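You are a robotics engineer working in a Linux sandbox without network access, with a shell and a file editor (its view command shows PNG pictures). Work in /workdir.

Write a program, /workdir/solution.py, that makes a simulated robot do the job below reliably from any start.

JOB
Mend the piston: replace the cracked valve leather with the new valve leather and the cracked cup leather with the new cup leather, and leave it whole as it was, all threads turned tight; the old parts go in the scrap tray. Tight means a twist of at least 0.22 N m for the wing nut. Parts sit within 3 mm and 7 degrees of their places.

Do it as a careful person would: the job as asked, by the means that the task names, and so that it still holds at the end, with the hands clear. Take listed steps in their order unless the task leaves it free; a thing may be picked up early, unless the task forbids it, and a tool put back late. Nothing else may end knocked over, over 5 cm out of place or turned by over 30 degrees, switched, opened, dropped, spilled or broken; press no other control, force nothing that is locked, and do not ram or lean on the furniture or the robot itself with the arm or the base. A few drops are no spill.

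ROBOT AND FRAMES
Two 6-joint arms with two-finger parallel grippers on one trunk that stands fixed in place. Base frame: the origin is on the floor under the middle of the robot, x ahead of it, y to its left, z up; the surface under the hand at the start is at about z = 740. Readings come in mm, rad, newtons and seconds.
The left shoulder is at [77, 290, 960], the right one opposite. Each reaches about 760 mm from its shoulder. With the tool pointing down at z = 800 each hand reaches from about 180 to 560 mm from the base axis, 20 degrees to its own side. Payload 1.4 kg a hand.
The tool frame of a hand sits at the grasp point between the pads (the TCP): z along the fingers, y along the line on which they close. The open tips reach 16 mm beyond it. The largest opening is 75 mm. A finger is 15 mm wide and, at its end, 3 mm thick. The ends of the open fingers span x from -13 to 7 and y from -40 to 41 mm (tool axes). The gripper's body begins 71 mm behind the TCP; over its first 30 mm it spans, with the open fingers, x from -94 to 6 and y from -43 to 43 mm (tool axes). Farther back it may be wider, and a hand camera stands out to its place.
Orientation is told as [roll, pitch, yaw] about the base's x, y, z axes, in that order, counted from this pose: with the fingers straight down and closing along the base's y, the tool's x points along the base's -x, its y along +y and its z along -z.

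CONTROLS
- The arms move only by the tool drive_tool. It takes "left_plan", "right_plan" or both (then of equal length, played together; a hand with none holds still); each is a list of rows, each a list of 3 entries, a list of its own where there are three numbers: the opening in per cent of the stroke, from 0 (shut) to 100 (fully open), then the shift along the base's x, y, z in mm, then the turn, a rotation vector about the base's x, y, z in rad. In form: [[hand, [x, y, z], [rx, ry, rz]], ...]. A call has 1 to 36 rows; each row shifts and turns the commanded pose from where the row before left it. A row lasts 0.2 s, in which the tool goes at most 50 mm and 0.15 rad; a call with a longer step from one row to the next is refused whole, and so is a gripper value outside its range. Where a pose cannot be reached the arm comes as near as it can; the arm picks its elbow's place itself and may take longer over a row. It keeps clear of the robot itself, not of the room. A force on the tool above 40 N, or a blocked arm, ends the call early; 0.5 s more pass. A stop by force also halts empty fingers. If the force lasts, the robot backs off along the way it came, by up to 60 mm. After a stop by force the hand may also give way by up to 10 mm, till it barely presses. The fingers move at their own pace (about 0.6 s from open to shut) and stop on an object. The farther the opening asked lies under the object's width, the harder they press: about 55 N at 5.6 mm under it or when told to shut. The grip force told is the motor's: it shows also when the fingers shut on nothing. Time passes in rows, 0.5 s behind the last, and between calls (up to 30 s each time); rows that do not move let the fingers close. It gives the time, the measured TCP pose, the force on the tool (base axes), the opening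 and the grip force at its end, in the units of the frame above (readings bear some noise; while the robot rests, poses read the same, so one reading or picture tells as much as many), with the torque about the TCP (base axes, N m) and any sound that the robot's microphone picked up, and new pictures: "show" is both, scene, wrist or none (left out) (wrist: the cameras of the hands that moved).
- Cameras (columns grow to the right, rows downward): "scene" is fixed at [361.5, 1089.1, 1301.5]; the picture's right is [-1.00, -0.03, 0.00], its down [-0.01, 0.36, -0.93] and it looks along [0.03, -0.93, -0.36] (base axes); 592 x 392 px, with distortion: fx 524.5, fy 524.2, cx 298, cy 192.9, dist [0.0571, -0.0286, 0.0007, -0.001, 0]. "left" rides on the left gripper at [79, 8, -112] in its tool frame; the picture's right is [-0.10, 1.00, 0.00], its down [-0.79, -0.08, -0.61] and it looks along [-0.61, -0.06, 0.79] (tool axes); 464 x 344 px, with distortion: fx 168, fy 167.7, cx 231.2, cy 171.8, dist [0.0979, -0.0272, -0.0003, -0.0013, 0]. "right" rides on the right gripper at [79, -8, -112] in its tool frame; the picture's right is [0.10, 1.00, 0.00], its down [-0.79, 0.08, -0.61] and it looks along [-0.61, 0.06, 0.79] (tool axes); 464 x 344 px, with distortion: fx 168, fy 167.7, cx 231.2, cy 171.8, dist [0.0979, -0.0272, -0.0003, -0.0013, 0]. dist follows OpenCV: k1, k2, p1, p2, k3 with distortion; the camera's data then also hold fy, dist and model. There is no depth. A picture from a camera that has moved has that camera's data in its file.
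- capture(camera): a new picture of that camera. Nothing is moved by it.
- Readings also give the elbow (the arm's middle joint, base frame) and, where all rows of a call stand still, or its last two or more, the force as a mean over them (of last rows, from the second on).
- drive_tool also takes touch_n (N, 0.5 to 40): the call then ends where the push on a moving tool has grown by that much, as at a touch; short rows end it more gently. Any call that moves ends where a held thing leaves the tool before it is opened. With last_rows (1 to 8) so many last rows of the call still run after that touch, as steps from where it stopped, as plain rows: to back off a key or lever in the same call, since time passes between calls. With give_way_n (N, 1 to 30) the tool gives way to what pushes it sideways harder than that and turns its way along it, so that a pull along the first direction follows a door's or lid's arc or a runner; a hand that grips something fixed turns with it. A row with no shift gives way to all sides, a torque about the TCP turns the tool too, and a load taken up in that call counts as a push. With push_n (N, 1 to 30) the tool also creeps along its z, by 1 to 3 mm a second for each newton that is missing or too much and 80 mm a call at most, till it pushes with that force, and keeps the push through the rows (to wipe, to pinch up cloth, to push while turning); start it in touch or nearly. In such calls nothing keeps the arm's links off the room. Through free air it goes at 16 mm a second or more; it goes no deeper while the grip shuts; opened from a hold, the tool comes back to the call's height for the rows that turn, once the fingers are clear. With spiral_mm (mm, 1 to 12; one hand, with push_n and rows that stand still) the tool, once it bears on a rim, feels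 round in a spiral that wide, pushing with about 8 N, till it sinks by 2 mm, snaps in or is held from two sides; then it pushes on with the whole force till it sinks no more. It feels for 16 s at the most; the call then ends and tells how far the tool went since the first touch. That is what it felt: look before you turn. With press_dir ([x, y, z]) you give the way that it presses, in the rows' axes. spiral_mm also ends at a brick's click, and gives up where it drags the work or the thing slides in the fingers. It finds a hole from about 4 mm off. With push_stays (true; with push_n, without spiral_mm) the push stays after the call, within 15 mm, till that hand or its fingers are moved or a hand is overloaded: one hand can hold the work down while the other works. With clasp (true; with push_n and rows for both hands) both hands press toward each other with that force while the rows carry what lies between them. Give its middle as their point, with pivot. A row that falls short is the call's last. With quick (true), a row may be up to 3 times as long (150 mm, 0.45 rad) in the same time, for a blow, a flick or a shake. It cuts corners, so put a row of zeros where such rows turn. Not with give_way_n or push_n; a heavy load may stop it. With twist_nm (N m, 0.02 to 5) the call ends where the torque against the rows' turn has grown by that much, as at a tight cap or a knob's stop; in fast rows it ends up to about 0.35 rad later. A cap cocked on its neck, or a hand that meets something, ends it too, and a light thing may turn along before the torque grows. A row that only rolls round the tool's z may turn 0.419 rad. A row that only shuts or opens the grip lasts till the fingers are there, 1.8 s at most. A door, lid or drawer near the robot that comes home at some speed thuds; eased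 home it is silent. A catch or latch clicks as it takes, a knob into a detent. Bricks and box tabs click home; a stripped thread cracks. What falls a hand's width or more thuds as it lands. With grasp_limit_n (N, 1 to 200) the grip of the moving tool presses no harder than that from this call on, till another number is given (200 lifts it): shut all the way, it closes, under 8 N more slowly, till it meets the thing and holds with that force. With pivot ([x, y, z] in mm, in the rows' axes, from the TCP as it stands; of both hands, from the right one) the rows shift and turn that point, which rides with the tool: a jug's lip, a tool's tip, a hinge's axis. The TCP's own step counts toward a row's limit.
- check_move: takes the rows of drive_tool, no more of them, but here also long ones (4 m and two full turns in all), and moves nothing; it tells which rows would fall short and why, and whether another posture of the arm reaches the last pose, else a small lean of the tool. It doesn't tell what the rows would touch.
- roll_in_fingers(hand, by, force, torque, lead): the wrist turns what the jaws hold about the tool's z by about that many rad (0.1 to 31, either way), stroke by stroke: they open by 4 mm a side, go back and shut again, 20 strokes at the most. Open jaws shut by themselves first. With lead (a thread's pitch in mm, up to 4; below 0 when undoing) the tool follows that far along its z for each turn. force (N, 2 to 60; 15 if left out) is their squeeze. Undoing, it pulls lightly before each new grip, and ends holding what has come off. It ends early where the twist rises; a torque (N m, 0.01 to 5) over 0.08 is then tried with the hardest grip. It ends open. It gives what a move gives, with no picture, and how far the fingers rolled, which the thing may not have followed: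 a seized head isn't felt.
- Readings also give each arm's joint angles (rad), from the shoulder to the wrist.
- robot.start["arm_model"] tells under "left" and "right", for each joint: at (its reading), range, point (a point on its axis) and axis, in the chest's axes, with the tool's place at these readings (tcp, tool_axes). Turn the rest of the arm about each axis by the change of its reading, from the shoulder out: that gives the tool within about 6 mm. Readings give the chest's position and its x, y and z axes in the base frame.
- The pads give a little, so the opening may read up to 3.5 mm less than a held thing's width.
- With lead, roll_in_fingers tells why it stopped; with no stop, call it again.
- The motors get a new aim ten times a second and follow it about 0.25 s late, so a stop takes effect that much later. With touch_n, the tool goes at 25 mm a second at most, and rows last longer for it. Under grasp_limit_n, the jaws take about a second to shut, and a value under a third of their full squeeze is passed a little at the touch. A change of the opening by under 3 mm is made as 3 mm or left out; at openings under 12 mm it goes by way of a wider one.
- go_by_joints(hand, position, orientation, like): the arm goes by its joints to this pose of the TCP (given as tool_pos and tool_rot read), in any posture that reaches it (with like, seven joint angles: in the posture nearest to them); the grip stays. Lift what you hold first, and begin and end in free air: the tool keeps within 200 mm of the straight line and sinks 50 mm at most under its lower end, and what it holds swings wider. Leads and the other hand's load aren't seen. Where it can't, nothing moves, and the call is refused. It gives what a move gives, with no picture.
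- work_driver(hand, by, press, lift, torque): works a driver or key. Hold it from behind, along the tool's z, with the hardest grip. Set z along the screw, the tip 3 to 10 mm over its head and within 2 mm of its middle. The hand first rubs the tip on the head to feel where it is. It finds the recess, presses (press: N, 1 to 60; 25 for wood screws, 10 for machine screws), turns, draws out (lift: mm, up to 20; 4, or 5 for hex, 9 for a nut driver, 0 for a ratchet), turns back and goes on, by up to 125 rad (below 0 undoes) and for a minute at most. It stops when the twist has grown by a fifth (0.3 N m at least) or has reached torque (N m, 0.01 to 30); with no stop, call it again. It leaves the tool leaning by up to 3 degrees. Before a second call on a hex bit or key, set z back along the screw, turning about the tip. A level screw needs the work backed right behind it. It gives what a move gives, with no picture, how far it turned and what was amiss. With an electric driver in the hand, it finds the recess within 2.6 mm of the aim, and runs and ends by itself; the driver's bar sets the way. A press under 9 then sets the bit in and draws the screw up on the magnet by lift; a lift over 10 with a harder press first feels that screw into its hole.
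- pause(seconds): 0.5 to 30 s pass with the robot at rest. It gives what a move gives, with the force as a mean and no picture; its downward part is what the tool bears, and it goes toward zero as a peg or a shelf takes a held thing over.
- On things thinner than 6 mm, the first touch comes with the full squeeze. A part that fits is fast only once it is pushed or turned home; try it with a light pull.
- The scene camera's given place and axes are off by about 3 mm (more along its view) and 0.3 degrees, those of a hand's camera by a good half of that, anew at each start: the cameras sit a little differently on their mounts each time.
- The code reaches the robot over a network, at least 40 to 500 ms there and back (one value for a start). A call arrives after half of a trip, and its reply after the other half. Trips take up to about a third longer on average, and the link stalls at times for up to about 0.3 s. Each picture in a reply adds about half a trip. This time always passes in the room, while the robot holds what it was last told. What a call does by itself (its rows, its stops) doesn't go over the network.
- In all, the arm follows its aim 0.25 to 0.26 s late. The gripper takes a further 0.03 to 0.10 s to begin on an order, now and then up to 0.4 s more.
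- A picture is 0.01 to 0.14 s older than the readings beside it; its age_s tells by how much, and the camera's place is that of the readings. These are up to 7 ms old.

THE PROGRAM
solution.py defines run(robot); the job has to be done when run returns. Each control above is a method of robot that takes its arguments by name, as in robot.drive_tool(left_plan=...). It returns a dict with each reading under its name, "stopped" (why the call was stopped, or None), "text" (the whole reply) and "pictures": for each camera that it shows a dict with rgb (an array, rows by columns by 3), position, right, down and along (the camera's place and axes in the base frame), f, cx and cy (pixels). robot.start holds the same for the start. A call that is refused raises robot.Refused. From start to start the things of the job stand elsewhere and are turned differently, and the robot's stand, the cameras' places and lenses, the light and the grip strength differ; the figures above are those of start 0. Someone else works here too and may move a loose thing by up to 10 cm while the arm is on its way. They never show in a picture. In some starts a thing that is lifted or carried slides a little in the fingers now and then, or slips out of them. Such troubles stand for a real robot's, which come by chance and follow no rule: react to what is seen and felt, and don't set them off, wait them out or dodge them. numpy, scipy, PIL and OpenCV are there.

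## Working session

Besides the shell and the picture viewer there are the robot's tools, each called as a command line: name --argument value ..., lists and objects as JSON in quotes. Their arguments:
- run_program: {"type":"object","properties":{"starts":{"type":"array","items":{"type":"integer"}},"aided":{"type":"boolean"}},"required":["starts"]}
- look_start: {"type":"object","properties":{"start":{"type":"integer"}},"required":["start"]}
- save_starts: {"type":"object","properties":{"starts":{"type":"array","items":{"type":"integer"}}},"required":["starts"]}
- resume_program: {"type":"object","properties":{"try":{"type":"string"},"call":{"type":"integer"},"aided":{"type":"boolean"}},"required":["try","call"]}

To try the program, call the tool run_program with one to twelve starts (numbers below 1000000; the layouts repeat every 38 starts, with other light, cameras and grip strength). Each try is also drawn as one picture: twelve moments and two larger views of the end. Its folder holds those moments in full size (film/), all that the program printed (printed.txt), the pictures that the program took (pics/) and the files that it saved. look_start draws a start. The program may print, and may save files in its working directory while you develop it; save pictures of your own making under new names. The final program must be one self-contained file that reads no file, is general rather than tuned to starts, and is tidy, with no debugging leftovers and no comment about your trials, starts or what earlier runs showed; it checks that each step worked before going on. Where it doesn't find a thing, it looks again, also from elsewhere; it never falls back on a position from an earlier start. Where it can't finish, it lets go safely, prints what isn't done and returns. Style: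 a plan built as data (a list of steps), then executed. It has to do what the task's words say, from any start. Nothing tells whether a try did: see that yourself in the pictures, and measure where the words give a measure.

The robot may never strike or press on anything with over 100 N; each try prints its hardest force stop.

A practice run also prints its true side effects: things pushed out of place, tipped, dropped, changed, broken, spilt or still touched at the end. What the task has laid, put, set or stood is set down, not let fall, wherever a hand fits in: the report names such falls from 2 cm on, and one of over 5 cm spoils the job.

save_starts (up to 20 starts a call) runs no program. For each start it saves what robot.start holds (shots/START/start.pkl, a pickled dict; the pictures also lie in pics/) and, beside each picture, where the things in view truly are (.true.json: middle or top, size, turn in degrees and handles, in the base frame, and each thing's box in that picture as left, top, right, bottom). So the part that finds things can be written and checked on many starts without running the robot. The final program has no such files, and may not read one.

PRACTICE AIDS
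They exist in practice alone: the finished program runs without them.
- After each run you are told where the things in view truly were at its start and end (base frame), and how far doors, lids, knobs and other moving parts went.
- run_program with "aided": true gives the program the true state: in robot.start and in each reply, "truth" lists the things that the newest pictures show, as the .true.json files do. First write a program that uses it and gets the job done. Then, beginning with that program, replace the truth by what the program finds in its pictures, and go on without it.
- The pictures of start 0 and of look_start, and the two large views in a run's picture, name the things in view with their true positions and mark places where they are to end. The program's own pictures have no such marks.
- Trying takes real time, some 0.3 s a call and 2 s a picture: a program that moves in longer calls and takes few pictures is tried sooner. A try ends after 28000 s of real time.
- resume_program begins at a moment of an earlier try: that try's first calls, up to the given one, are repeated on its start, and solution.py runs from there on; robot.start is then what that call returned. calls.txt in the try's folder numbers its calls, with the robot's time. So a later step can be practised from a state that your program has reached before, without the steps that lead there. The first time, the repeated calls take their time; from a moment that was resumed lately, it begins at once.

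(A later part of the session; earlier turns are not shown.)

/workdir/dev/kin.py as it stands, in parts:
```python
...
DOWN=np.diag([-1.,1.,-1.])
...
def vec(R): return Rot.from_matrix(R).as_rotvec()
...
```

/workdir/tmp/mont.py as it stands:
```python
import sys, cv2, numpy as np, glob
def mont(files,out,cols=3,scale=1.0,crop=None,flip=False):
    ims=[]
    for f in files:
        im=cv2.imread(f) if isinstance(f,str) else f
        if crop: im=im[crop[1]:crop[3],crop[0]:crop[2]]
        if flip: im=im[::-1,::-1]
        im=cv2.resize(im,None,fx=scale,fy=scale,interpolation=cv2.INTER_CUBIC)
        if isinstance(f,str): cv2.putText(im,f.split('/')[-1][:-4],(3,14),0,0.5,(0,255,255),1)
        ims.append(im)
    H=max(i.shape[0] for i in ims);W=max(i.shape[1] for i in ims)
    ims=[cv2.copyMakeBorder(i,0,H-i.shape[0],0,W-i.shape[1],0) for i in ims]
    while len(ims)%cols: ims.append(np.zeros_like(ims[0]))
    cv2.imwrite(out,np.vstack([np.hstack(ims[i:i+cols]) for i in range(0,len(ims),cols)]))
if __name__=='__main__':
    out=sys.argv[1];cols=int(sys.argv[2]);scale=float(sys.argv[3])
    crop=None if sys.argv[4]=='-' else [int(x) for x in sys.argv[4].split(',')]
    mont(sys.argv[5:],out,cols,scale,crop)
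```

run_program --starts '[22,3,5]' --aided true

```text
start 22: the program ran to its end; ended at 83 s after 36 calls; force stops 0; side effects: none; picture: runs/004_start22/film.png
truly, at the start (base frame, mm): new valve leather middle [451.0, 158.0, 772.0], turned -91.0 degrees; new cup leather middle [334.0, 142.0, 747.0], turned 80.0 degrees; wing nut middle [435.0, -20.0, 808.0], turned -90.0 degrees; cracked cup leather middle [435.0, -20.0, 789.0], turned -90.0 degrees; scrap tray top [455.0, -205.0, 744.0], turned -90.0 degrees; peg board middle [493.0, 157.0, 759.0], turned -91.0 degrees; scrap tray middle [455.0, -205.0, 754.0], turned -90.0 degrees
truly, at the end (base frame, mm): new valve leather middle [451.0, 158.0, 772.0], turned -91.0 degrees; new cup leather middle [334.0, 142.0, 747.0], turned 80.0 degrees; wing nut middle [435.0, -20.0, 808.0], turned -90.0 degrees; cracked valve leather middle [435.0, -20.0, 772.0], turned -90.0 degrees; cracked cup leather middle [435.0, -20.0, 789.0], turned -90.0 degrees; scrap tray top [455.0, -205.0, 744.0], turned -90.0 degrees; scrap tray middle [455.0, -205.0, 754.0], turned -90.0 degrees; peg board middle [493.0, 157.0, 759.0], turned -91.0 degrees
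 0.01, 0.0] w 75.0 0.1 None []
GO [463.04   0.94 843.  ] err [-2.14  0.66  2.9 ] t 52.9 [460.9, 1.6, 845.9] [0.002, -0.305, 0.639] F [-1.7, -1.1, -0.5] [-4.4, -2.86, -0.51] T [0.01, 0.01, -0.03] w 75.0 0.1 None []
GO [435. -20. 843.] err [-0.5  0.3 -2.3] t 55.3 [434.5, -19.7, 840.7] [0.0, -0.295, -0.103] F [2.2, 0.7, 0.8] [2.78, 1.67, -0.29] T [0.01, 0.03, -0.01] w 75.0 0.1 None []
GO [435. -20. 843.] err [0.  0.3 2.5] t 57.7 [435.0, -19.7, 845.5] [0.005, -0.298, -0.857] F [-1.4, -1.5, 0.1] [-4.42, -3.63, -0.72] T [0.03, 0.01, 0.0] w 75.0 0.1 None []
GO [435. -20. 843.] err [-1.4  1.1  1.3] t 62.5 [433.6, -18.9, 844.3] [-0.002, -0.305, 1.391] F [-1.3, -1.1, -1.0] [-3.57, -1.78, -0.17] T [0.0, -0.04, -0.04] w 75.0 0.1 None []
GO [435. -20. 843.] err [-0.6  1.6  2.2] t 64.9 [434.4, -18.4, 845.2] [-0.006, -0.304, 2.145] F [-0.5, -0.9, -0.5] [-1.4, -0.29, -0.24] T [0.03, 0.0, 0.0] w 75.0 0.0 None []
GO [435. -20. 843.] err [-0.9 -0.6 -1.1] t 68.5 [434.1, -20.6, 841.9] [0.007, -0.297, 0.648] F [0.7, 0.2, -0.1] [0.97, 0.2, -0.35] T [0.0, 0.05, 0.02] w 75.0 0.1 None []
GO [435. -20. 843.] err [-1.2 -1.  -2. ] t 70.2 [433.8, -21.0, 841.0] [-0.002, -0.595, 0.642] F [3.6, 2.2, -1.2] [3.36, 2.8, -0.89] T [-0.02, 0.07, 0.01] w 75.0 0.0 None []
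GO [435. -20. 843.] err [-0.5  0.  -2.1] t 71.6 [434.5, -20.0, 840.9] [0.002, -0.796, 0.639] F [2.0, 1.5, 0.0] [2.33, 1.72, -1.02] T [-0.02, -0.01, 0.02] w 75.0 0.1 None []
GO [435. -20. 808.] err [-1.   0.7  3.8] t 73.0 [434.0, -19.3, 811.8] [0.002, -0.806, 0.639] F [0.8, -0.1, 0.0] [0.01, -0.36, 1.17] T [-0.02, 0.04, 0.0] w 75.0 0.1 None []
GO [435. -20. 843.] err [-1.  -0.3  0.7] t 74.4 [434.0, -20.3, 843.7] [0.0, -0.602, 0.644] F [-0.1, -0.4, 0.2] [-1.15, -0.79, -0.36] T [0.01, -0.03, 0.0] w 75.0 0.0 None []
GO [410.96 -37.95 843.  ] err [-0.36 -0.05  2.2 ] t 76.4 [410.6, -38.0, 845.2] [-0.002, -0.059, 0.646] F [-1.5, -1.2, 0.2] [-4.52, -3.07, -0.64] T [-0.01, -0.02, 0.01] w 75.0 0.1 None []
GO [386.92 -55.9  908.  ] err [-1.32 -0.3  -1.2 ] t 78.0 [385.6, -56.2, 906.8] [0.002, -0.297, 0.642] F [1.7, 1.2, 0.4] [2.24, 1.75, 1.19] T [-0.02, 0.05, -0.01] w 45.0 0.0 None []
GO [386.92 -55.9  908.  ] err [-1.12 -0.7  -1.2 ] t 79.5 [385.8, -56.6, 906.8] [-0.002, -0.297, 0.644] F [0.5, 1.5, -0.3] [0.81, 0.2, 0.0] T [-0.02, 0.01, 0.03] w 0.0 38.4 None []
GO [ 270. -420.  960.] err [-1.2  1.2  0.6] t 83.1 [268.8, -418.8, 960.6] [0.004, -0.005, -0.402] F [-2.8, 3.2, -2.6] [-2.07, 1.23, -1.65] T [-0.03, -0.08, -0.08] w 74.4 0.0 None []

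start 3: the program ran to its end; ended at 89 s after 36 calls; force stops 0; side effects: none; picture: runs/004_start3/film.png
truly, at the start (base frame, mm): new valve leather middle [383.0, 196.0, 772.0], turned -69.0 degrees; valve seat middle [435.0, -20.0, 783.0], turned -90.0 degrees; new cup leather middle [514.0, 72.0, 747.0], turned -45.0 degrees; wing nut middle [435.0, -20.0, 808.0], turned -90.0 degrees; cracked valve leather middle [435.0, -20.0, 772.0], turned -90.0 degrees; cracked cup leather middle [435.0, -20.0, 789.0], turned -90.0 degrees; scrap tray top [455.0, -205.0, 744.0], turned -90.0 degrees; peg board middle [423.0, 211.0, 759.0], turned -69.0 degrees; scrap tray middle [455.0, -205.0, 754.0], turned -90.0 degrees
truly, at the end (base frame, mm): new valve leather middle [383.0, 196.0, 772.0], turned -69.0 degrees; new cup leather middle [514.0, 72.0, 747.0], turned -45.0 degrees; wing nut middle [435.0, -20.0, 808.0], turned -90.0 degrees; cracked valve leather middle [435.0, -20.0, 772.0], turned -90.0 degrees; cracked cup leather middle [435.0, -20.0, 789.0], turned -90.0 degrees; scrap tray top [455.0, -205.0, 744.0], turned -90.0 degrees; peg board middle [423.0, 211.0, 759.0], turned -69.0 degrees; scrap tray middle [455.0, -205.0, 754.0], turned -90.0 degrees
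-0.03, 0.03, -0.04] w 75.0 0.1 None []
GO [463.04   0.94 843.  ] err [-0.04  0.96  3.1 ] t 56.4 [463.0, 1.9, 846.1] [-0.002, -0.307, 0.642] F [-2.3, -1.4, 0.3] [-3.46, -2.86, 0.04] T [0.04, -0.01, -0.03] w 75.0 0.0 None []
GO [435. -20. 843.] err [ 0.5  0.7 -2. ] t 59.0 [435.5, -19.3, 841.0] [-0.004, -0.297, -0.106] F [5.4, 3.0, -0.2] [1.74, 1.14, -0.67] T [-0.02, 0.07, 0.04] w 75.0 0.1 None []
GO [435. -20. 843.] err [0.2 0.6 2.5] t 61.6 [435.2, -19.4, 845.5] [-0.002, -0.295, -0.855] F [-0.5, -1.4, -0.4] [-2.66, -2.68, -0.44] T [0.01, 0.01, -0.02] w 75.0 0.0 None []
GO [435. -20. 843.] err [0.2 2.8 2.8] t 66.6 [435.2, -17.2, 845.8] [-0.012, -0.309, 1.393] F [-1.5, -0.8, 0.9] [-0.76, -0.12, 0.01] T [-0.04, -0.03, 0.02] w 75.0 0.0 None []
GO [435. -20. 843.] err [-0.3  1.6  2.8] t 69.2 [434.7, -18.4, 845.8] [-0.004, -0.3, 2.143] F [-0.7, -0.4, -0.2] [-1.37, -0.59, 0.0] T [-0.01, -0.02, -0.02] w 75.0 0.0 None []
GO [435. -20. 843.] err [-0.5  0.5 -2.7] t 73.0 [434.5, -19.5, 840.3] [0.0, -0.295, 0.646] F [2.4, 1.4, -0.3] [2.56, 1.05, -0.02] T [0.01, 0.0, 0.04] w 75.0 0.0 None []
GO [435. -20. 843.] err [-0.2  0.1 -2. ] t 75.0 [434.8, -19.9, 841.0] [-0.004, -0.595, 0.644] F [3.6, 2.8, -0.6] [2.64, 2.06, -0.42] T [0.02, 0.08, 0.0] w 75.0 0.1 None []
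GO [435. -20. 843.] err [-0.2  0.4 -2.8] t 76.6 [434.8, -19.6, 840.2] [-0.002, -0.792, 0.642] F [2.1, 1.4, -0.7] [1.32, 0.84, -1.1] T [-0.01, 0.03, 0.0] w 75.0 0.1 None []
GO [435. -20. 808.] err [1.1 1.5 3.4] t 78.2 [436.1, -18.5, 811.4] [-0.002, -0.806, 0.642] F [0.6, -0.1, 0.7] [0.55, 0.79, 0.91] T [-0.02, 0.03, 0.0] w 75.0 0.0 None []
GO [435. -20. 843.] err [-0.2  0.2 -1.8] t 79.8 [434.8, -19.8, 841.2] [-0.002, -0.601, 0.644] F [-0.5, -0.1, -0.2] [-0.35, -0.18, -0.56] T [0.05, -0.03, 0.01] w 75.0 0.0 None []
GO [410.96 -37.95 843.  ] err [0.24 0.35 2.2 ] t 81.9 [411.2, -37.6, 845.2] [-0.003, -0.058, 0.646] F [-2.4, -1.5, 0.0] [-3.46, -2.54, -0.33] T [-0.01, 0.02, 0.01] w 75.0 0.1 None []
GO [386.92 -55.9  908.  ] err [1.68 1.2  0.2 ] t 83.7 [388.6, -54.7, 908.2] [-0.001, -0.296, 0.644] F [1.7, 0.8, 1.3] [1.69, 1.44, 0.55] T [0.0, 0.02, 0.0] w 45.1 0.2 None []
GO [386.92 -55.9  908.  ] err [ 0.88  0.1  -1.2 ] t 85.2 [387.8, -55.8, 906.8] [0.0, -0.298, 0.644] F [1.2, 0.9, 1.0] [2.13, 1.36, 0.18] T [-0.01, 0.02, -0.02] w 0.0 46.2 None []
GO [ 270. -420.  960.] err [-0.6  2.2 -1. ] t 89.0 [269.4, -417.8, 959.0] [0.004, -0.005, -0.396] F [-1.1, 0.6, -1.2] [-1.77, 1.22, -1.55] T [0.0, 0.01, -0.05] w 75.0 0.0 None []

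start 5: the program ran to its end; ended at 93 s after 36 calls; force stops 0; side effects: none; picture: runs/004_start5/film.png
truly, at the start (base frame, mm): new valve leather middle [540.0, 96.0, 772.0], turned -95.0 degrees; valve seat middle [435.0, -20.0, 783.0], turned -90.0 degrees; new cup leather middle [342.0, 161.0, 747.0], turned -8.0 degrees; wing nut middle [435.0, -20.0, 808.0], turned -90.0 degrees; cracked valve leather middle [435.0, -20.0, 772.0], turned -90.0 degrees; cracked cup leather middle [435.0, -20.0, 789.0], turned -90.0 degrees; scrap tray top [455.0, -205.0, 744.0], turned -90.0 degrees; scrap tray middle [455.0, -205.0, 754.0], turned -90.0 degrees; peg board middle [582.0, 93.0, 759.0], turned -95.0 degrees
truly, at the end (base frame, mm): new valve leather middle [540.0, 96.0, 772.0], turned -95.0 degrees; valve seat middle [435.0, -20.0, 783.0], turned -90.0 degrees; new cup leather middle [342.0, 161.0, 747.0], turned -8.0 degrees; wing nut middle [435.0, -20.0, 808.0], turned -90.0 degrees; cracked valve leather middle [435.0, -20.0, 772.0], turned -90.0 degrees; cracked cup leather middle [435.0, -20.0, 789.0], turned -90.0 degrees; scrap tray top [455.0, -205.0, 744.0], turned -90.0 degrees; scrap tray middle [455.0, -205.0, 754.0], turned -90.0 degrees
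[0.01, -0.01, -0.04] w 74.9 0.1 None []
GO [463.04   0.94 843.  ] err [-0.44 -0.84  1.4 ] t 58.8 [462.6, 0.1, 844.4] [0.002, -0.305, 0.635] F [-1.0, -1.9, 0.9] [-3.52, -3.14, -0.24] T [0.0, 0.0, -0.02] w 74.9 0.1 None []
GO [435. -20. 843.] err [ 0.2  0.4 -3.1] t 61.5 [435.2, -19.6, 839.9] [-0.002, -0.295, -0.106] F [0.7, 0.0, -0.6] [1.86, 1.14, -0.63] T [0.0, -0.03, 0.04] w 74.9 0.1 None []
GO [435. -20. 843.] err [-0.2  0.4  1.2] t 64.2 [434.8, -19.6, 844.2] [0.005, -0.3, -0.856] F [-0.9, -2.0, -0.1] [-3.29, -2.57, -0.66] T [0.02, -0.05, -0.01] w 74.9 0.0 None []
GO [435. -20. 843.] err [-0.5  0.7  1.6] t 69.2 [434.5, -19.3, 844.6] [-0.01, -0.304, 1.392] F [-0.2, -1.0, 0.5] [-2.03, -1.4, -0.19] T [-0.01, -0.01, 0.0] w 74.9 0.1 None []
GO [435. -20. 843.] err [-0.6  0.4  1.7] t 71.9 [434.4, -19.6, 844.7] [-0.009, -0.298, 2.143] F [-0.6, 0.1, 1.5] [-0.26, -0.05, 0.36] T [0.01, -0.03, -0.02] w 74.9 0.0 None []
GO [435. -20. 843.] err [-0.8 -1.4 -4.3] t 75.8 [434.2, -21.4, 838.7] [0.003, -0.291, 0.642] F [0.9, 0.6, -0.3] [1.38, 0.34, -0.22] T [0.03, 0.05, 0.09] w 74.9 0.1 None []
GO [435. -20. 843.] err [-0.3 -0.8 -2.2] t 77.7 [434.7, -20.8, 840.8] [-0.003, -0.593, 0.641] F [1.0, 1.2, 0.2] [2.01, 1.99, 0.06] T [-0.03, 0.03, 0.02] w 74.9 0.1 None []
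GO [435. -20. 843.] err [ 0.1  0.6 -1.8] t 79.4 [435.1, -19.4, 841.2] [-0.004, -0.793, 0.644] F [1.5, 0.6, -0.6] [2.97, 1.79, -1.17] T [0.01, 0.02, -0.03] w 74.9 0.1 None []
GO [435. -20. 808.] err [0.3 0.8 2.9] t 81.1 [435.3, -19.2, 810.9] [-0.003, -0.801, 0.642] F [0.2, 0.2, 0.7] [0.37, 0.42, 1.33] T [-0.02, 0.03, 0.01] w 74.9 0.1 None []
GO [435. -20. 843.] err [-1.5 -0.8 -4.6] t 82.8 [433.5, -20.8, 838.4] [-0.002, -0.593, 0.646] F [-0.5, -0.6, -1.4] [-1.61, -1.2, -1.07] T [0.05, -0.06, 0.03] w 74.9 0.0 None []
GO [410.96 -37.95 843.  ] err [-0.36  0.05  2.  ] t 84.9 [410.6, -37.9, 845.0] [0.002, -0.054, 0.646] F [-1.9, -1.0, -0.7] [-3.79, -3.0, -0.12] T [0.03, 0.0, 0.03] w 74.9 0.0 None []
GO [386.92 -55.9  908.  ] err [ 1.28  0.7  -2.  ] t 86.8 [388.2, -55.2, 906.0] [0.0, -0.299, 0.642] F [1.2, 1.3, 1.3] [2.4, 1.95, 0.62] T [0.02, 0.0, 0.0] w 45.0 0.1 None []
GO [386.92 -55.9  908.  ] err [ 0.38  0.1  -2.1 ] t 88.7 [387.3, -55.8, 905.9] [0.0, -0.299, 0.642] F [1.0, 1.2, 0.3] [1.24, 0.4, -0.07] T [0.04, 0.0, -0.03] w 0.0 35.3 None []
GO [ 270. -420.  960.] err [-0.6  1.3 -1. ] t 92.6 [269.4, -418.7, 959.0] [0.002, -0.002, -0.398] F [-0.9, 0.5, -1.3] [-1.56, 0.89, -1.3] T [0.0, -0.02, -0.01] w 74.9 0.0 None []
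```

```bash
cd /workdir; ls runs/004_start3/pics/*.png | xargs -n1 basename | tr '\n' ' '; grep -h reach runs/004_*/printed.txt | cut -c1-400; F=$(ls runs/004_start3/pics/*_right.png | sed -n '4p;5p;7p;11p;12p;13p'); python3 tmp/mont.py tmp/v.png 3 4 155,50,305,210 $F
```

```text
000_left.png 000_right.png 000_scene.png 004_left.png 005_left.png 007_left.png 008_left.png 009_left.png 011_left.png 012_left.png 014_left.png 015_left.png 017_left.png 018_left.png 019_left.png 022_left.png 023_left.png 025_left.png 028_right.png 029_right.png 031_right.png 032_right.png 033_right.png 035_right.png 036_right.png 038_right.png 039_right.png 041_right.png 042_right.png 043_right.png 046_right.png 047_right.png 049_right.png 
```

View /workdir/tmp/v.png

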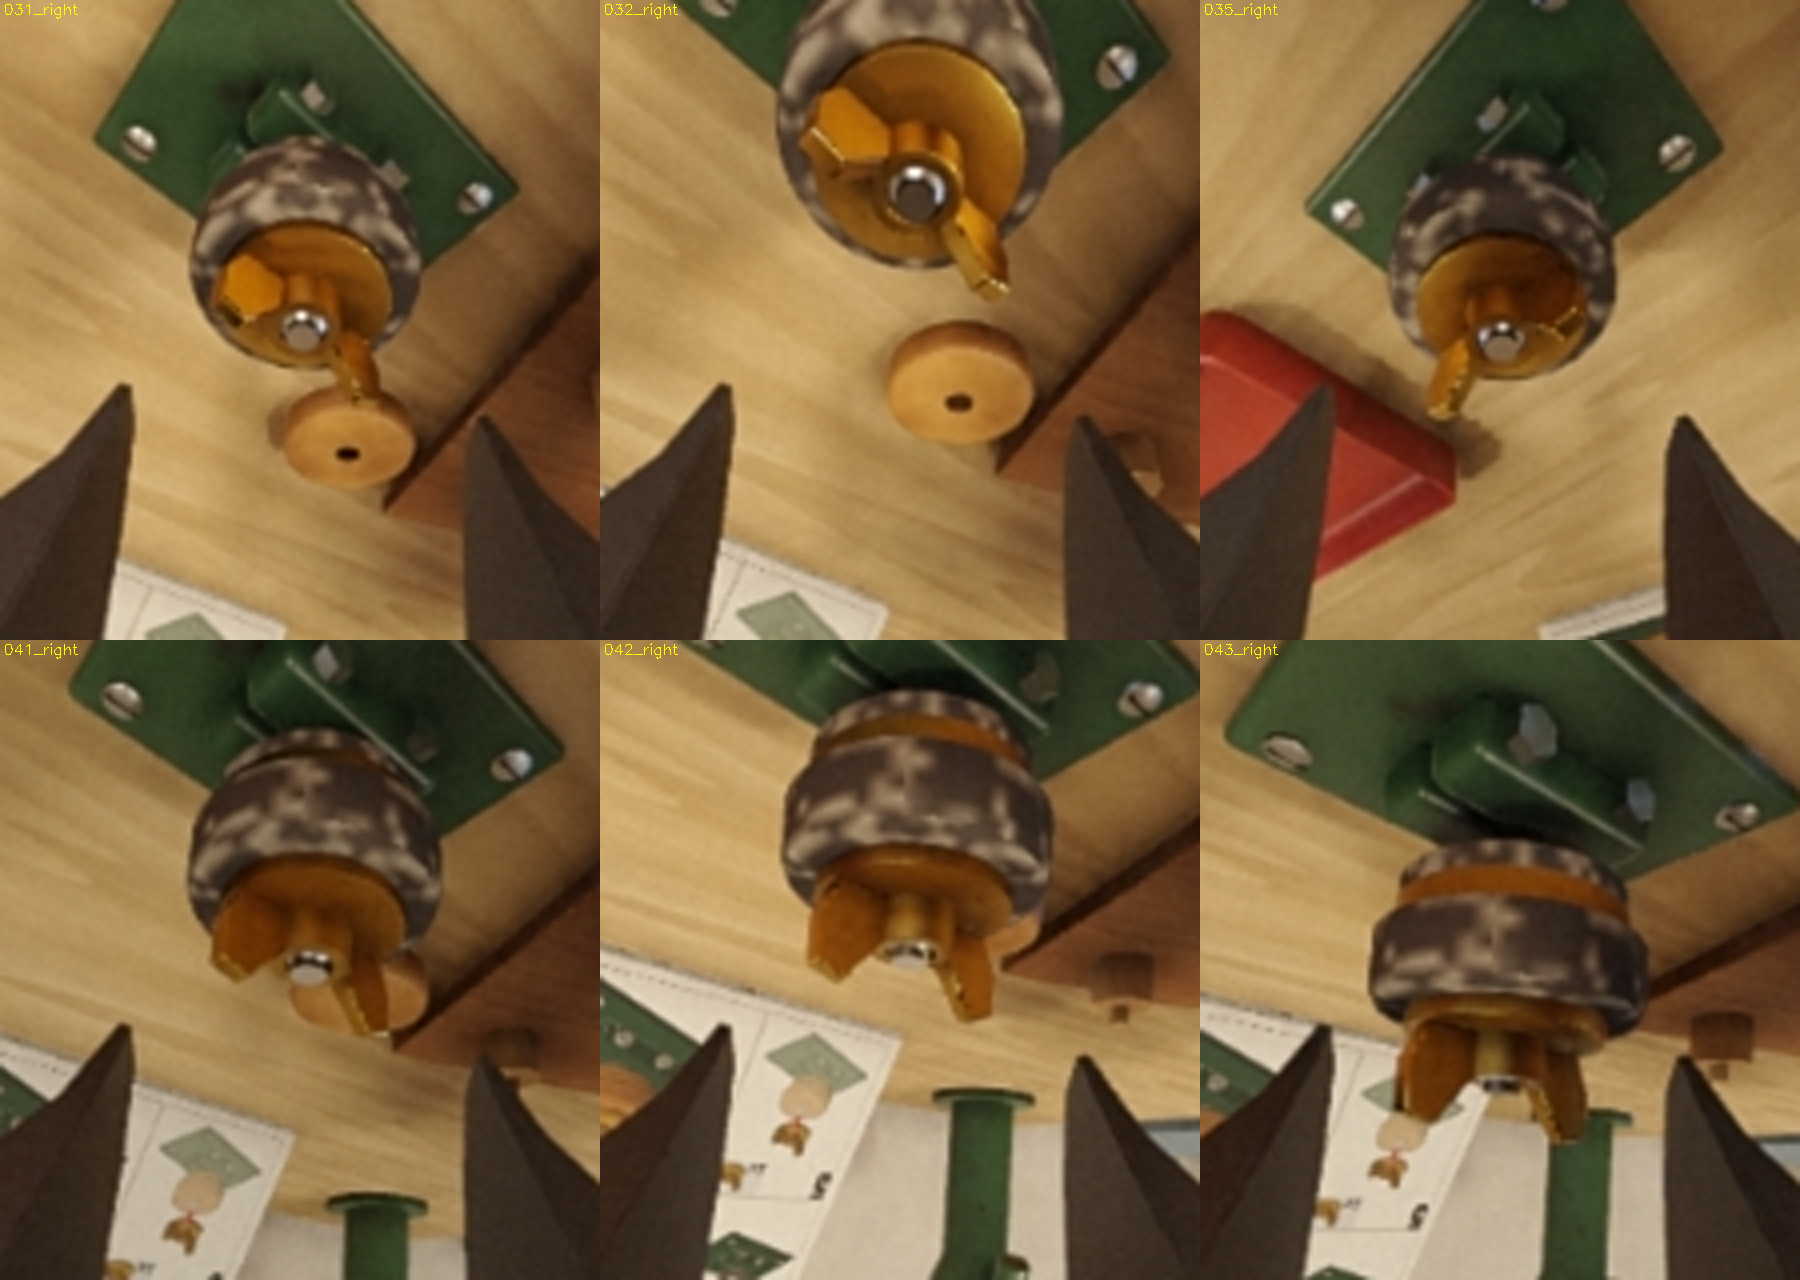

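```bash
cd /workdir; python3 - <<'E'
import sys; sys.path.insert(0,'tmp')
from mont import *
import json
ims=[]
for s in range(38):
    im=cv2.imread(f'shots/{s}/pics/000_left.png')[20:230,40:420].copy(); cv2.putText(im,str(s),(3,14),0,.5,(0,255,255),1); ims.append(im)
    if s<12:
        j=json.load(open(f'shots/{s}/pics/000_left.json')); print(j['f'],j['cx'],j['cy'],j.get('dist'),cv2.imread(f'shots/{s}/pics/000_left.png').shape)
mont(ims,'tmp/v.png',5,1)
E
```

```text
168.0 231.2 171.8 [0.0979, -0.0272, -0.0003, -0.0013, 0] (344, 464, 3)
168.0 231.2 171.8 [0.0979, -0.0272, -0.0003, -0.0013, 0] (344, 464, 3)
168.0 231.2 171.8 [0.0979, -0.0272, -0.0003, -0.0013, 0] (344, 464, 3)
168.0 231.2 171.8 [0.0979, -0.0272, -0.0003, -0.0013, 0] (344, 464, 3)
168.0 231.2 171.8 [0.0979, -0.0272, -0.0003, -0.0013, 0] (344, 464, 3)
168.0 231.2 171.8 [0.0979, -0.0272, -0.0003, -0.0013, 0] (344, 464, 3)
168.0 231.2 171.8 [0.0979, -0.0272, -0.0003, -0.0013, 0] (344, 464, 3)
168.0 231.2 171.8 [0.0979, -0.0272, -0.0003, -0.0013, 0] (344, 464, 3)
168.0 231.2 171.8 [0.0979, -0.0272, -0.0003, -0.0013, 0] (344, 464, 3)
168.0 231.2 171.8 [0.0979, -0.0272, -0.0003, -0.0013, 0] (344, 464, 3)
168.0 231.2 171.8 [0.0979, -0.0272, -0.0003, -0.0013, 0] (344, 464, 3)
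168.0 231.2 171.8 [0.0979, -0.0272, -0.0003, -0.0013, 0] (344, 464, 3)
```

View /workdir/tmp/v.png

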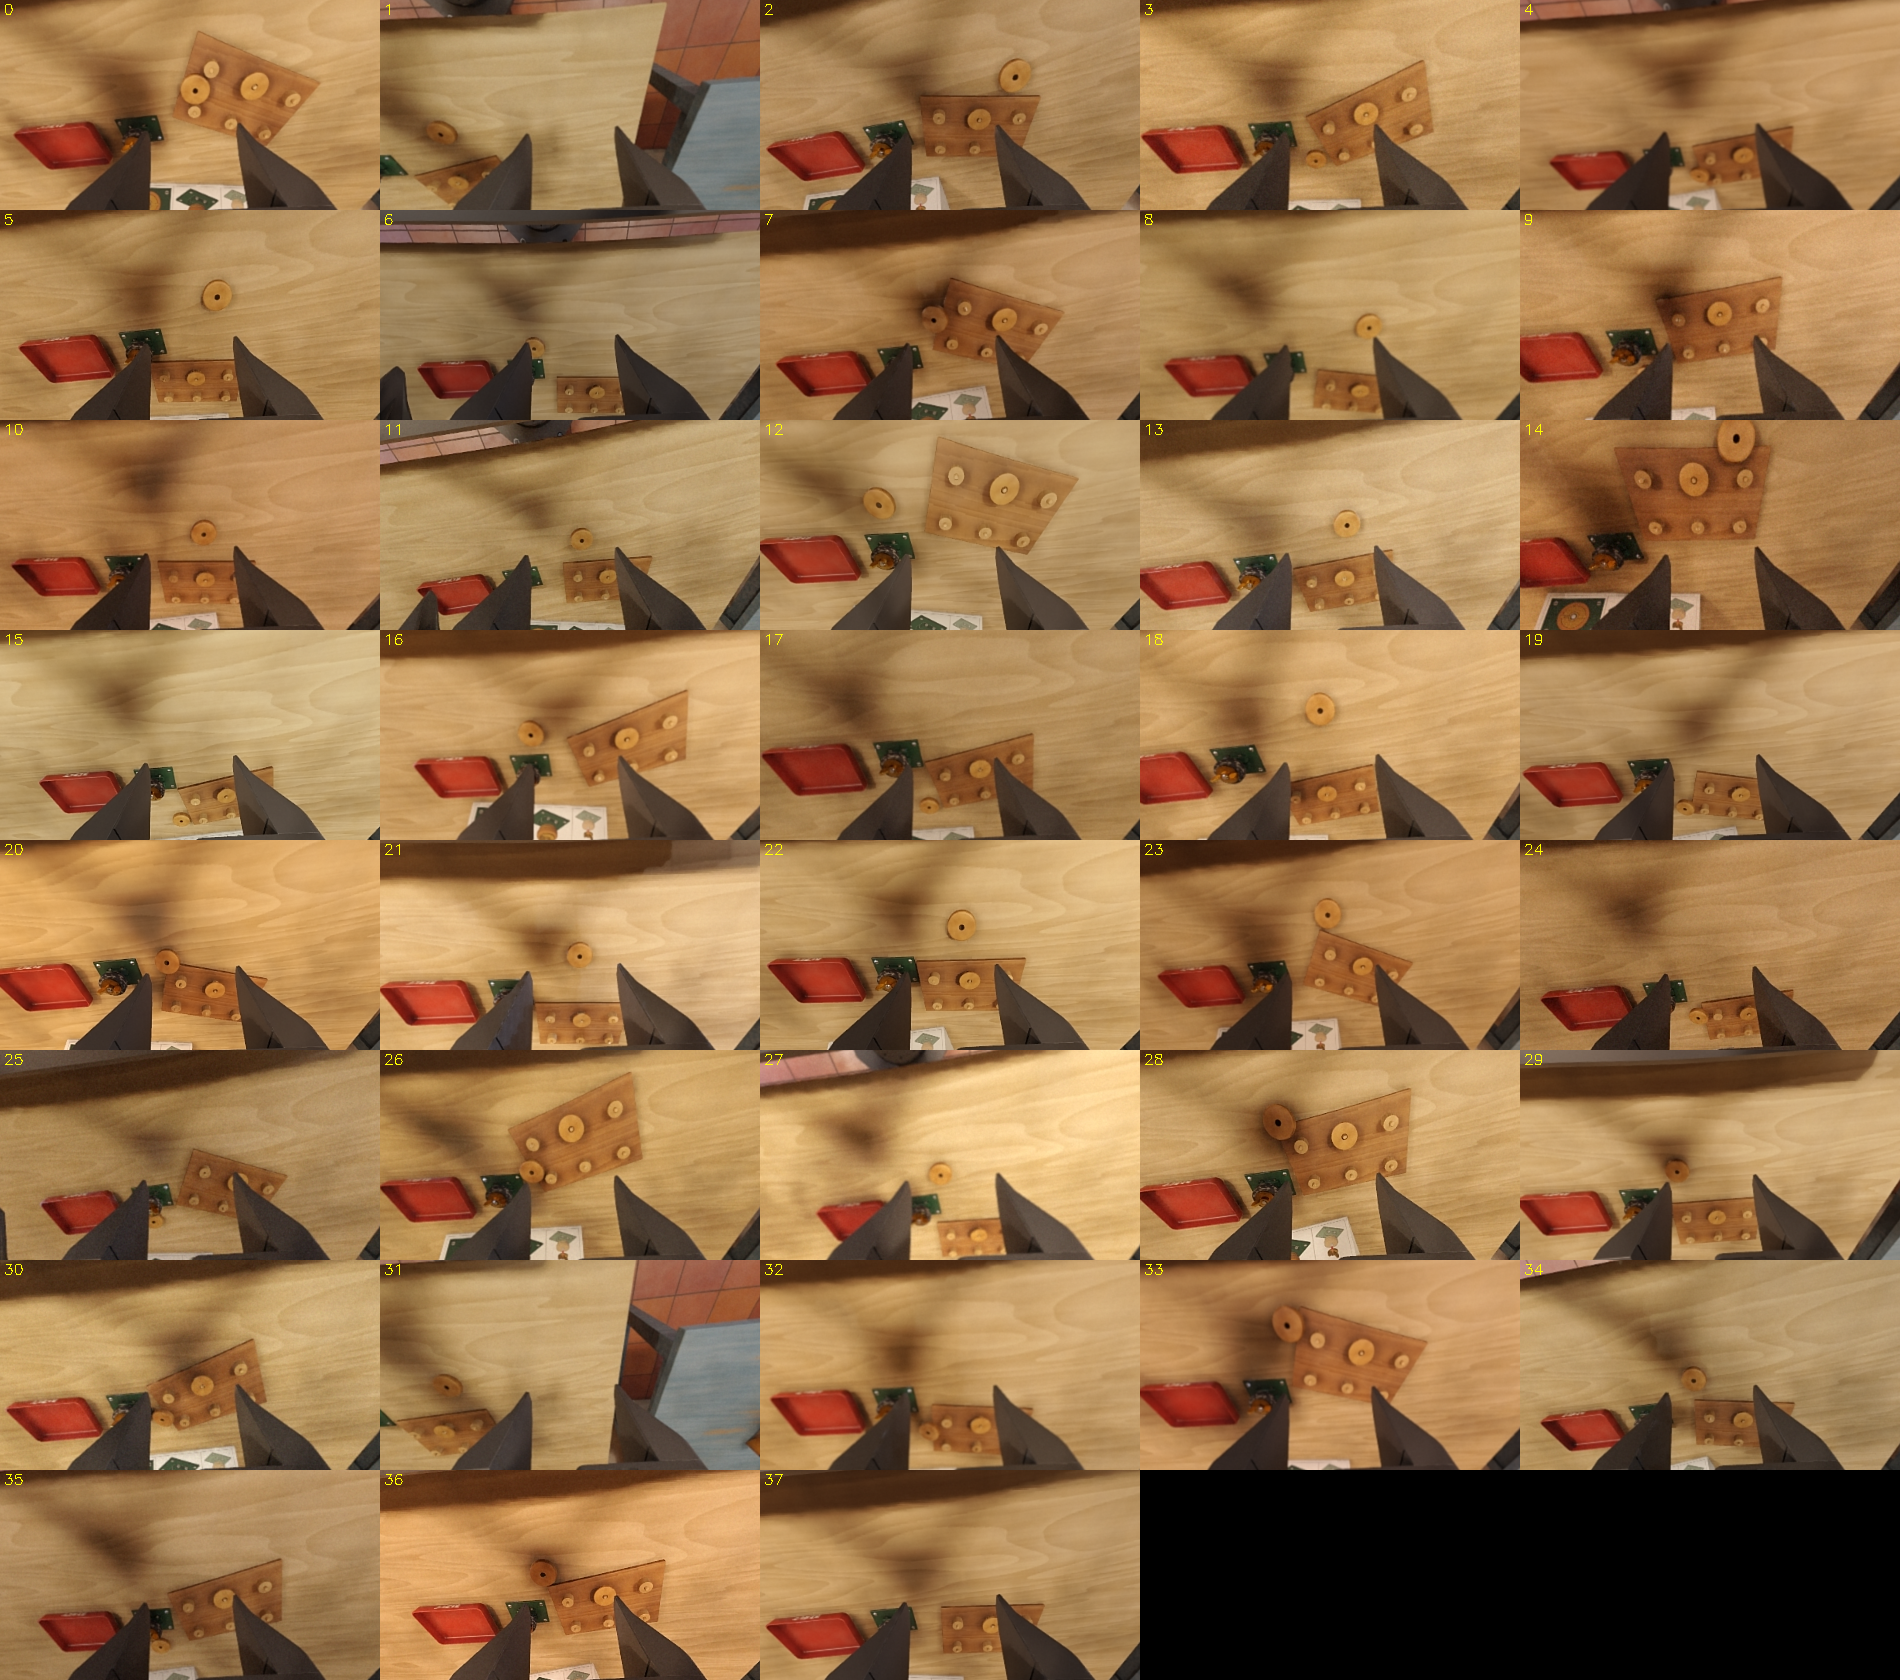

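```bash
cd /workdir; cat > dev/vis0.py <<'E'
import numpy as np, cv2
from kin import *
class View:
    def __init__(s,o,h):
        p=o['pictures'][h]; s.rgb=p['rgb']; s.im=s.rgb.astype(np.float32)
        s.K=np.array([[p['f'],0,p['cx']],[0,p['fy'],p['cy']],[0,0,1.]]); s.d=np.array(p['dist'],float)
        s.C=np.array(p['position'],float); s.R=Rot.from_matrix(np.array([p['right'],p['down'],p['along']]).T).as_matrix()
        s.C0,s.R0=s.C.copy(),s.R.copy(); s.h=h; s.o=o
        if h!='scene':
            s.tp=np.array(o[h+'_tool_pos']); s.tR=Rot.from_euler('xyz',o[h+'_tool_rot']).as_matrix()@DOWN
            s.w=o[h+'_grip_width']
    def pix(s,Q):
        x,y=Q[...,0]/Q[...,2],Q[...,1]/Q[...,2]; r=np.minimum(x*x+y*y,3.5); k1,k2,p1,p2,k3=s.d
        g=1+r*(k1+r*(k2+r*k3))
        return np.stack([s.K[0,0]*(x*g+2*p1*x*y+p2*(r+2*x*x))+s.K[0,2],s.K[1,1]*(y*g+p1*(r+2*y*y)+2*p2*x*y)+s.K[1,2]],-1)
    def proj(s,P): return s.pix((np.asarray(P,float)-s.C)@s.R)
    def ray(s,uv):
        n=cv2.undistortPointsIter(np.asarray(uv,float).reshape(-1,1,2),s.K,s.d,None,None,(3,30,1e-6)).reshape(-1,2)
        return np.c_[n,np.ones(len(n))]@s.R.T
    def ground(s,uv,z):
        d=s.ray(uv); return s.C+d*((z-s.C[2])/d[:,2])[:,None]
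    def ortho(s,c,half,z,res=.5):
        a=np.arange(-half,half,res); X,Y=np.meshgrid(-a,-a,indexing='ij')
        uv=s.proj(np.stack([X+c[0],Y+c[1],0*X+z],-1)).astype(np.float32)
        return cv2.remap(s.rgb,uv[...,0],uv[...,1],cv2.INTER_CUBIC)
E
cat > tmp/a.py <<'E'
import sys; sys.path[:0]=['dev','tmp']
from vis0 import *; import pickle; from mont import mont
np.set_printoptions(precision=3,suppress=True,linewidth=170)
ims=[]
for s in (3,5,22):
    L=pickle.load(open(f'runs/004_start{s}/log.pkl','rb'))
    V=[View(o,h) for o in L for h in o['pictures'] if h!='scene']
    for i in (2,3,4,17,18,19):
        v=V[i]; im=v.ortho([435,-20],75,744)[...,::-1].copy(); cv2.drawMarker(im,(150,150),(255,255,0),0,300); ims.append(im)
    for v in V[:3]+V[20:21]: print(s,v.h,(v.C-v.tp)@v.tR,vec(v.tR.T@v.R))
mont(ims,'tmp/v.png',6,1)
E
python3 tmp/a.py
```

```text
3 right [  80.476   -8.017 -111.715] [-0.533 -0.481  1.414]
3 left [  78.687    7.303 -112.546] [-0.496 -0.546  1.601]
3 left [  78.533    7.337 -112.296] [-0.496 -0.546  1.6  ]
3 right [  80.512   -7.889 -111.636] [-0.534 -0.483  1.414]
5 right [  80.485   -8.237 -111.716] [-0.531 -0.483  1.414]
5 left [  78.765    7.395 -112.216] [-0.496 -0.548  1.6  ]
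5 left [  78.612    7.251 -112.699] [-0.496 -0.548  1.599]
5 right [  80.502   -7.835 -111.537] [-0.531 -0.483  1.413]
22 right [  80.839   -7.804 -111.462] [-0.536 -0.485  1.417]
22 left [  78.613    7.542 -112.468] [-0.497 -0.549  1.603]
22 left [  78.648    7.33  -112.391] [-0.499 -0.548  1.603]
22 right [  80.606   -7.834 -111.57 ] [-0.534 -0.488  1.416]
```

View /workdir/tmp/v.png

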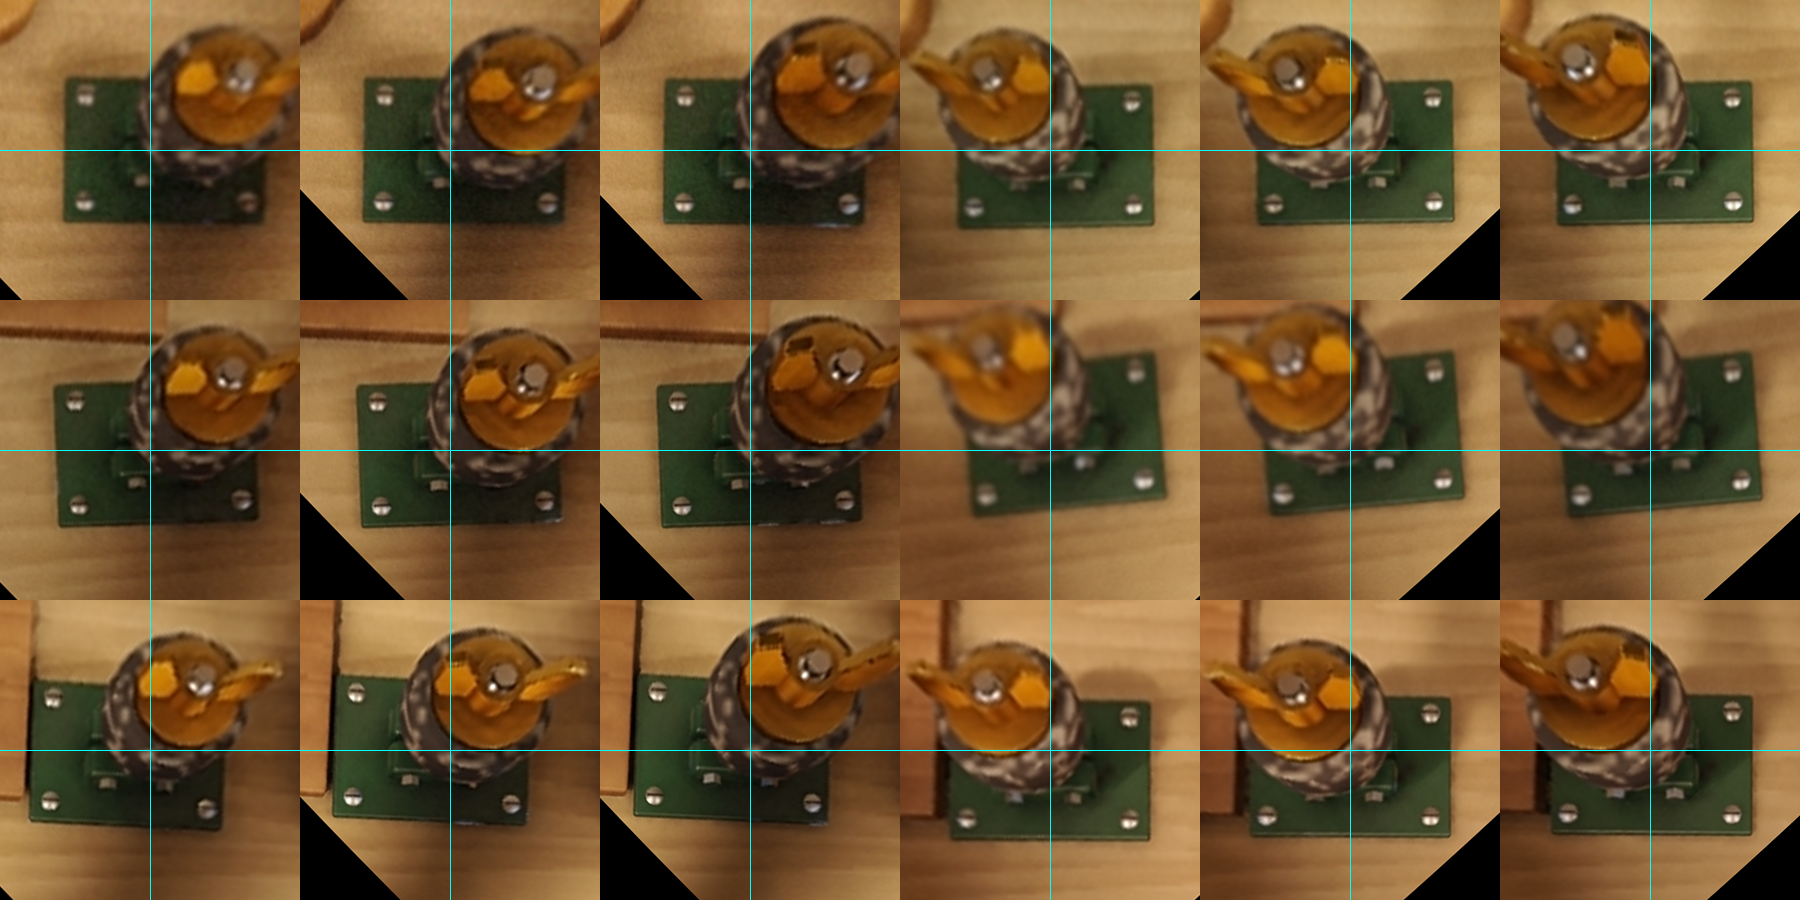

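```bash
cd /workdir; cat > tmp/a.py <<'E'
import sys; sys.path[:0]=['dev','tmp']
from vis0 import *; import pickle; from mont import mont
np.set_printoptions(precision=3,suppress=True,linewidth=170)
ims=[]
L=pickle.load(open(f'runs/004_start22/log.pkl','rb'))
V=[View(o,h) for o in L for h in o['pictures'] if h!='scene']
for i in (14,29,15,30,16,31):
    v=V[i]; im=(255*(v.rgb[120:300,80:390,::-1]/255.)**.6).astype(np.uint8); im=cv2.resize(im,None,fx=3,fy=3,interpolation=cv2.INTER_CUBIC)
    for sg in(-1,1):
        for q in ([0,sg*v.w/2,0],[0,sg*v.w/2,16],[7,sg*v.w/2,16],[7,sg*v.w/2,0],[-13,sg*v.w/2,0],[6,sg*v.w/2,-60]):
            u=(v.proj(v.tp+v.tR@q)-[80,120]+.5)*3-.5; cv2.circle(im,tuple(int(round(a)) for a in u),2,(255,255,0),-1)
    ims.append(im)
mont(ims,'tmp/v.png',2,1)
im=cv2.imread('shots/1/pics/000_scene.png')[150:260,300:420]; im2=cv2.imread('shots/6/pics/000_scene.png')[55:165,170:290]
mont([(255*(i/255.)**.6).astype(np.uint8) for i in (im,im2)],'tmp/v2.png',2,5)
E
python3 tmp/a.py
```

```text
(no output)
```

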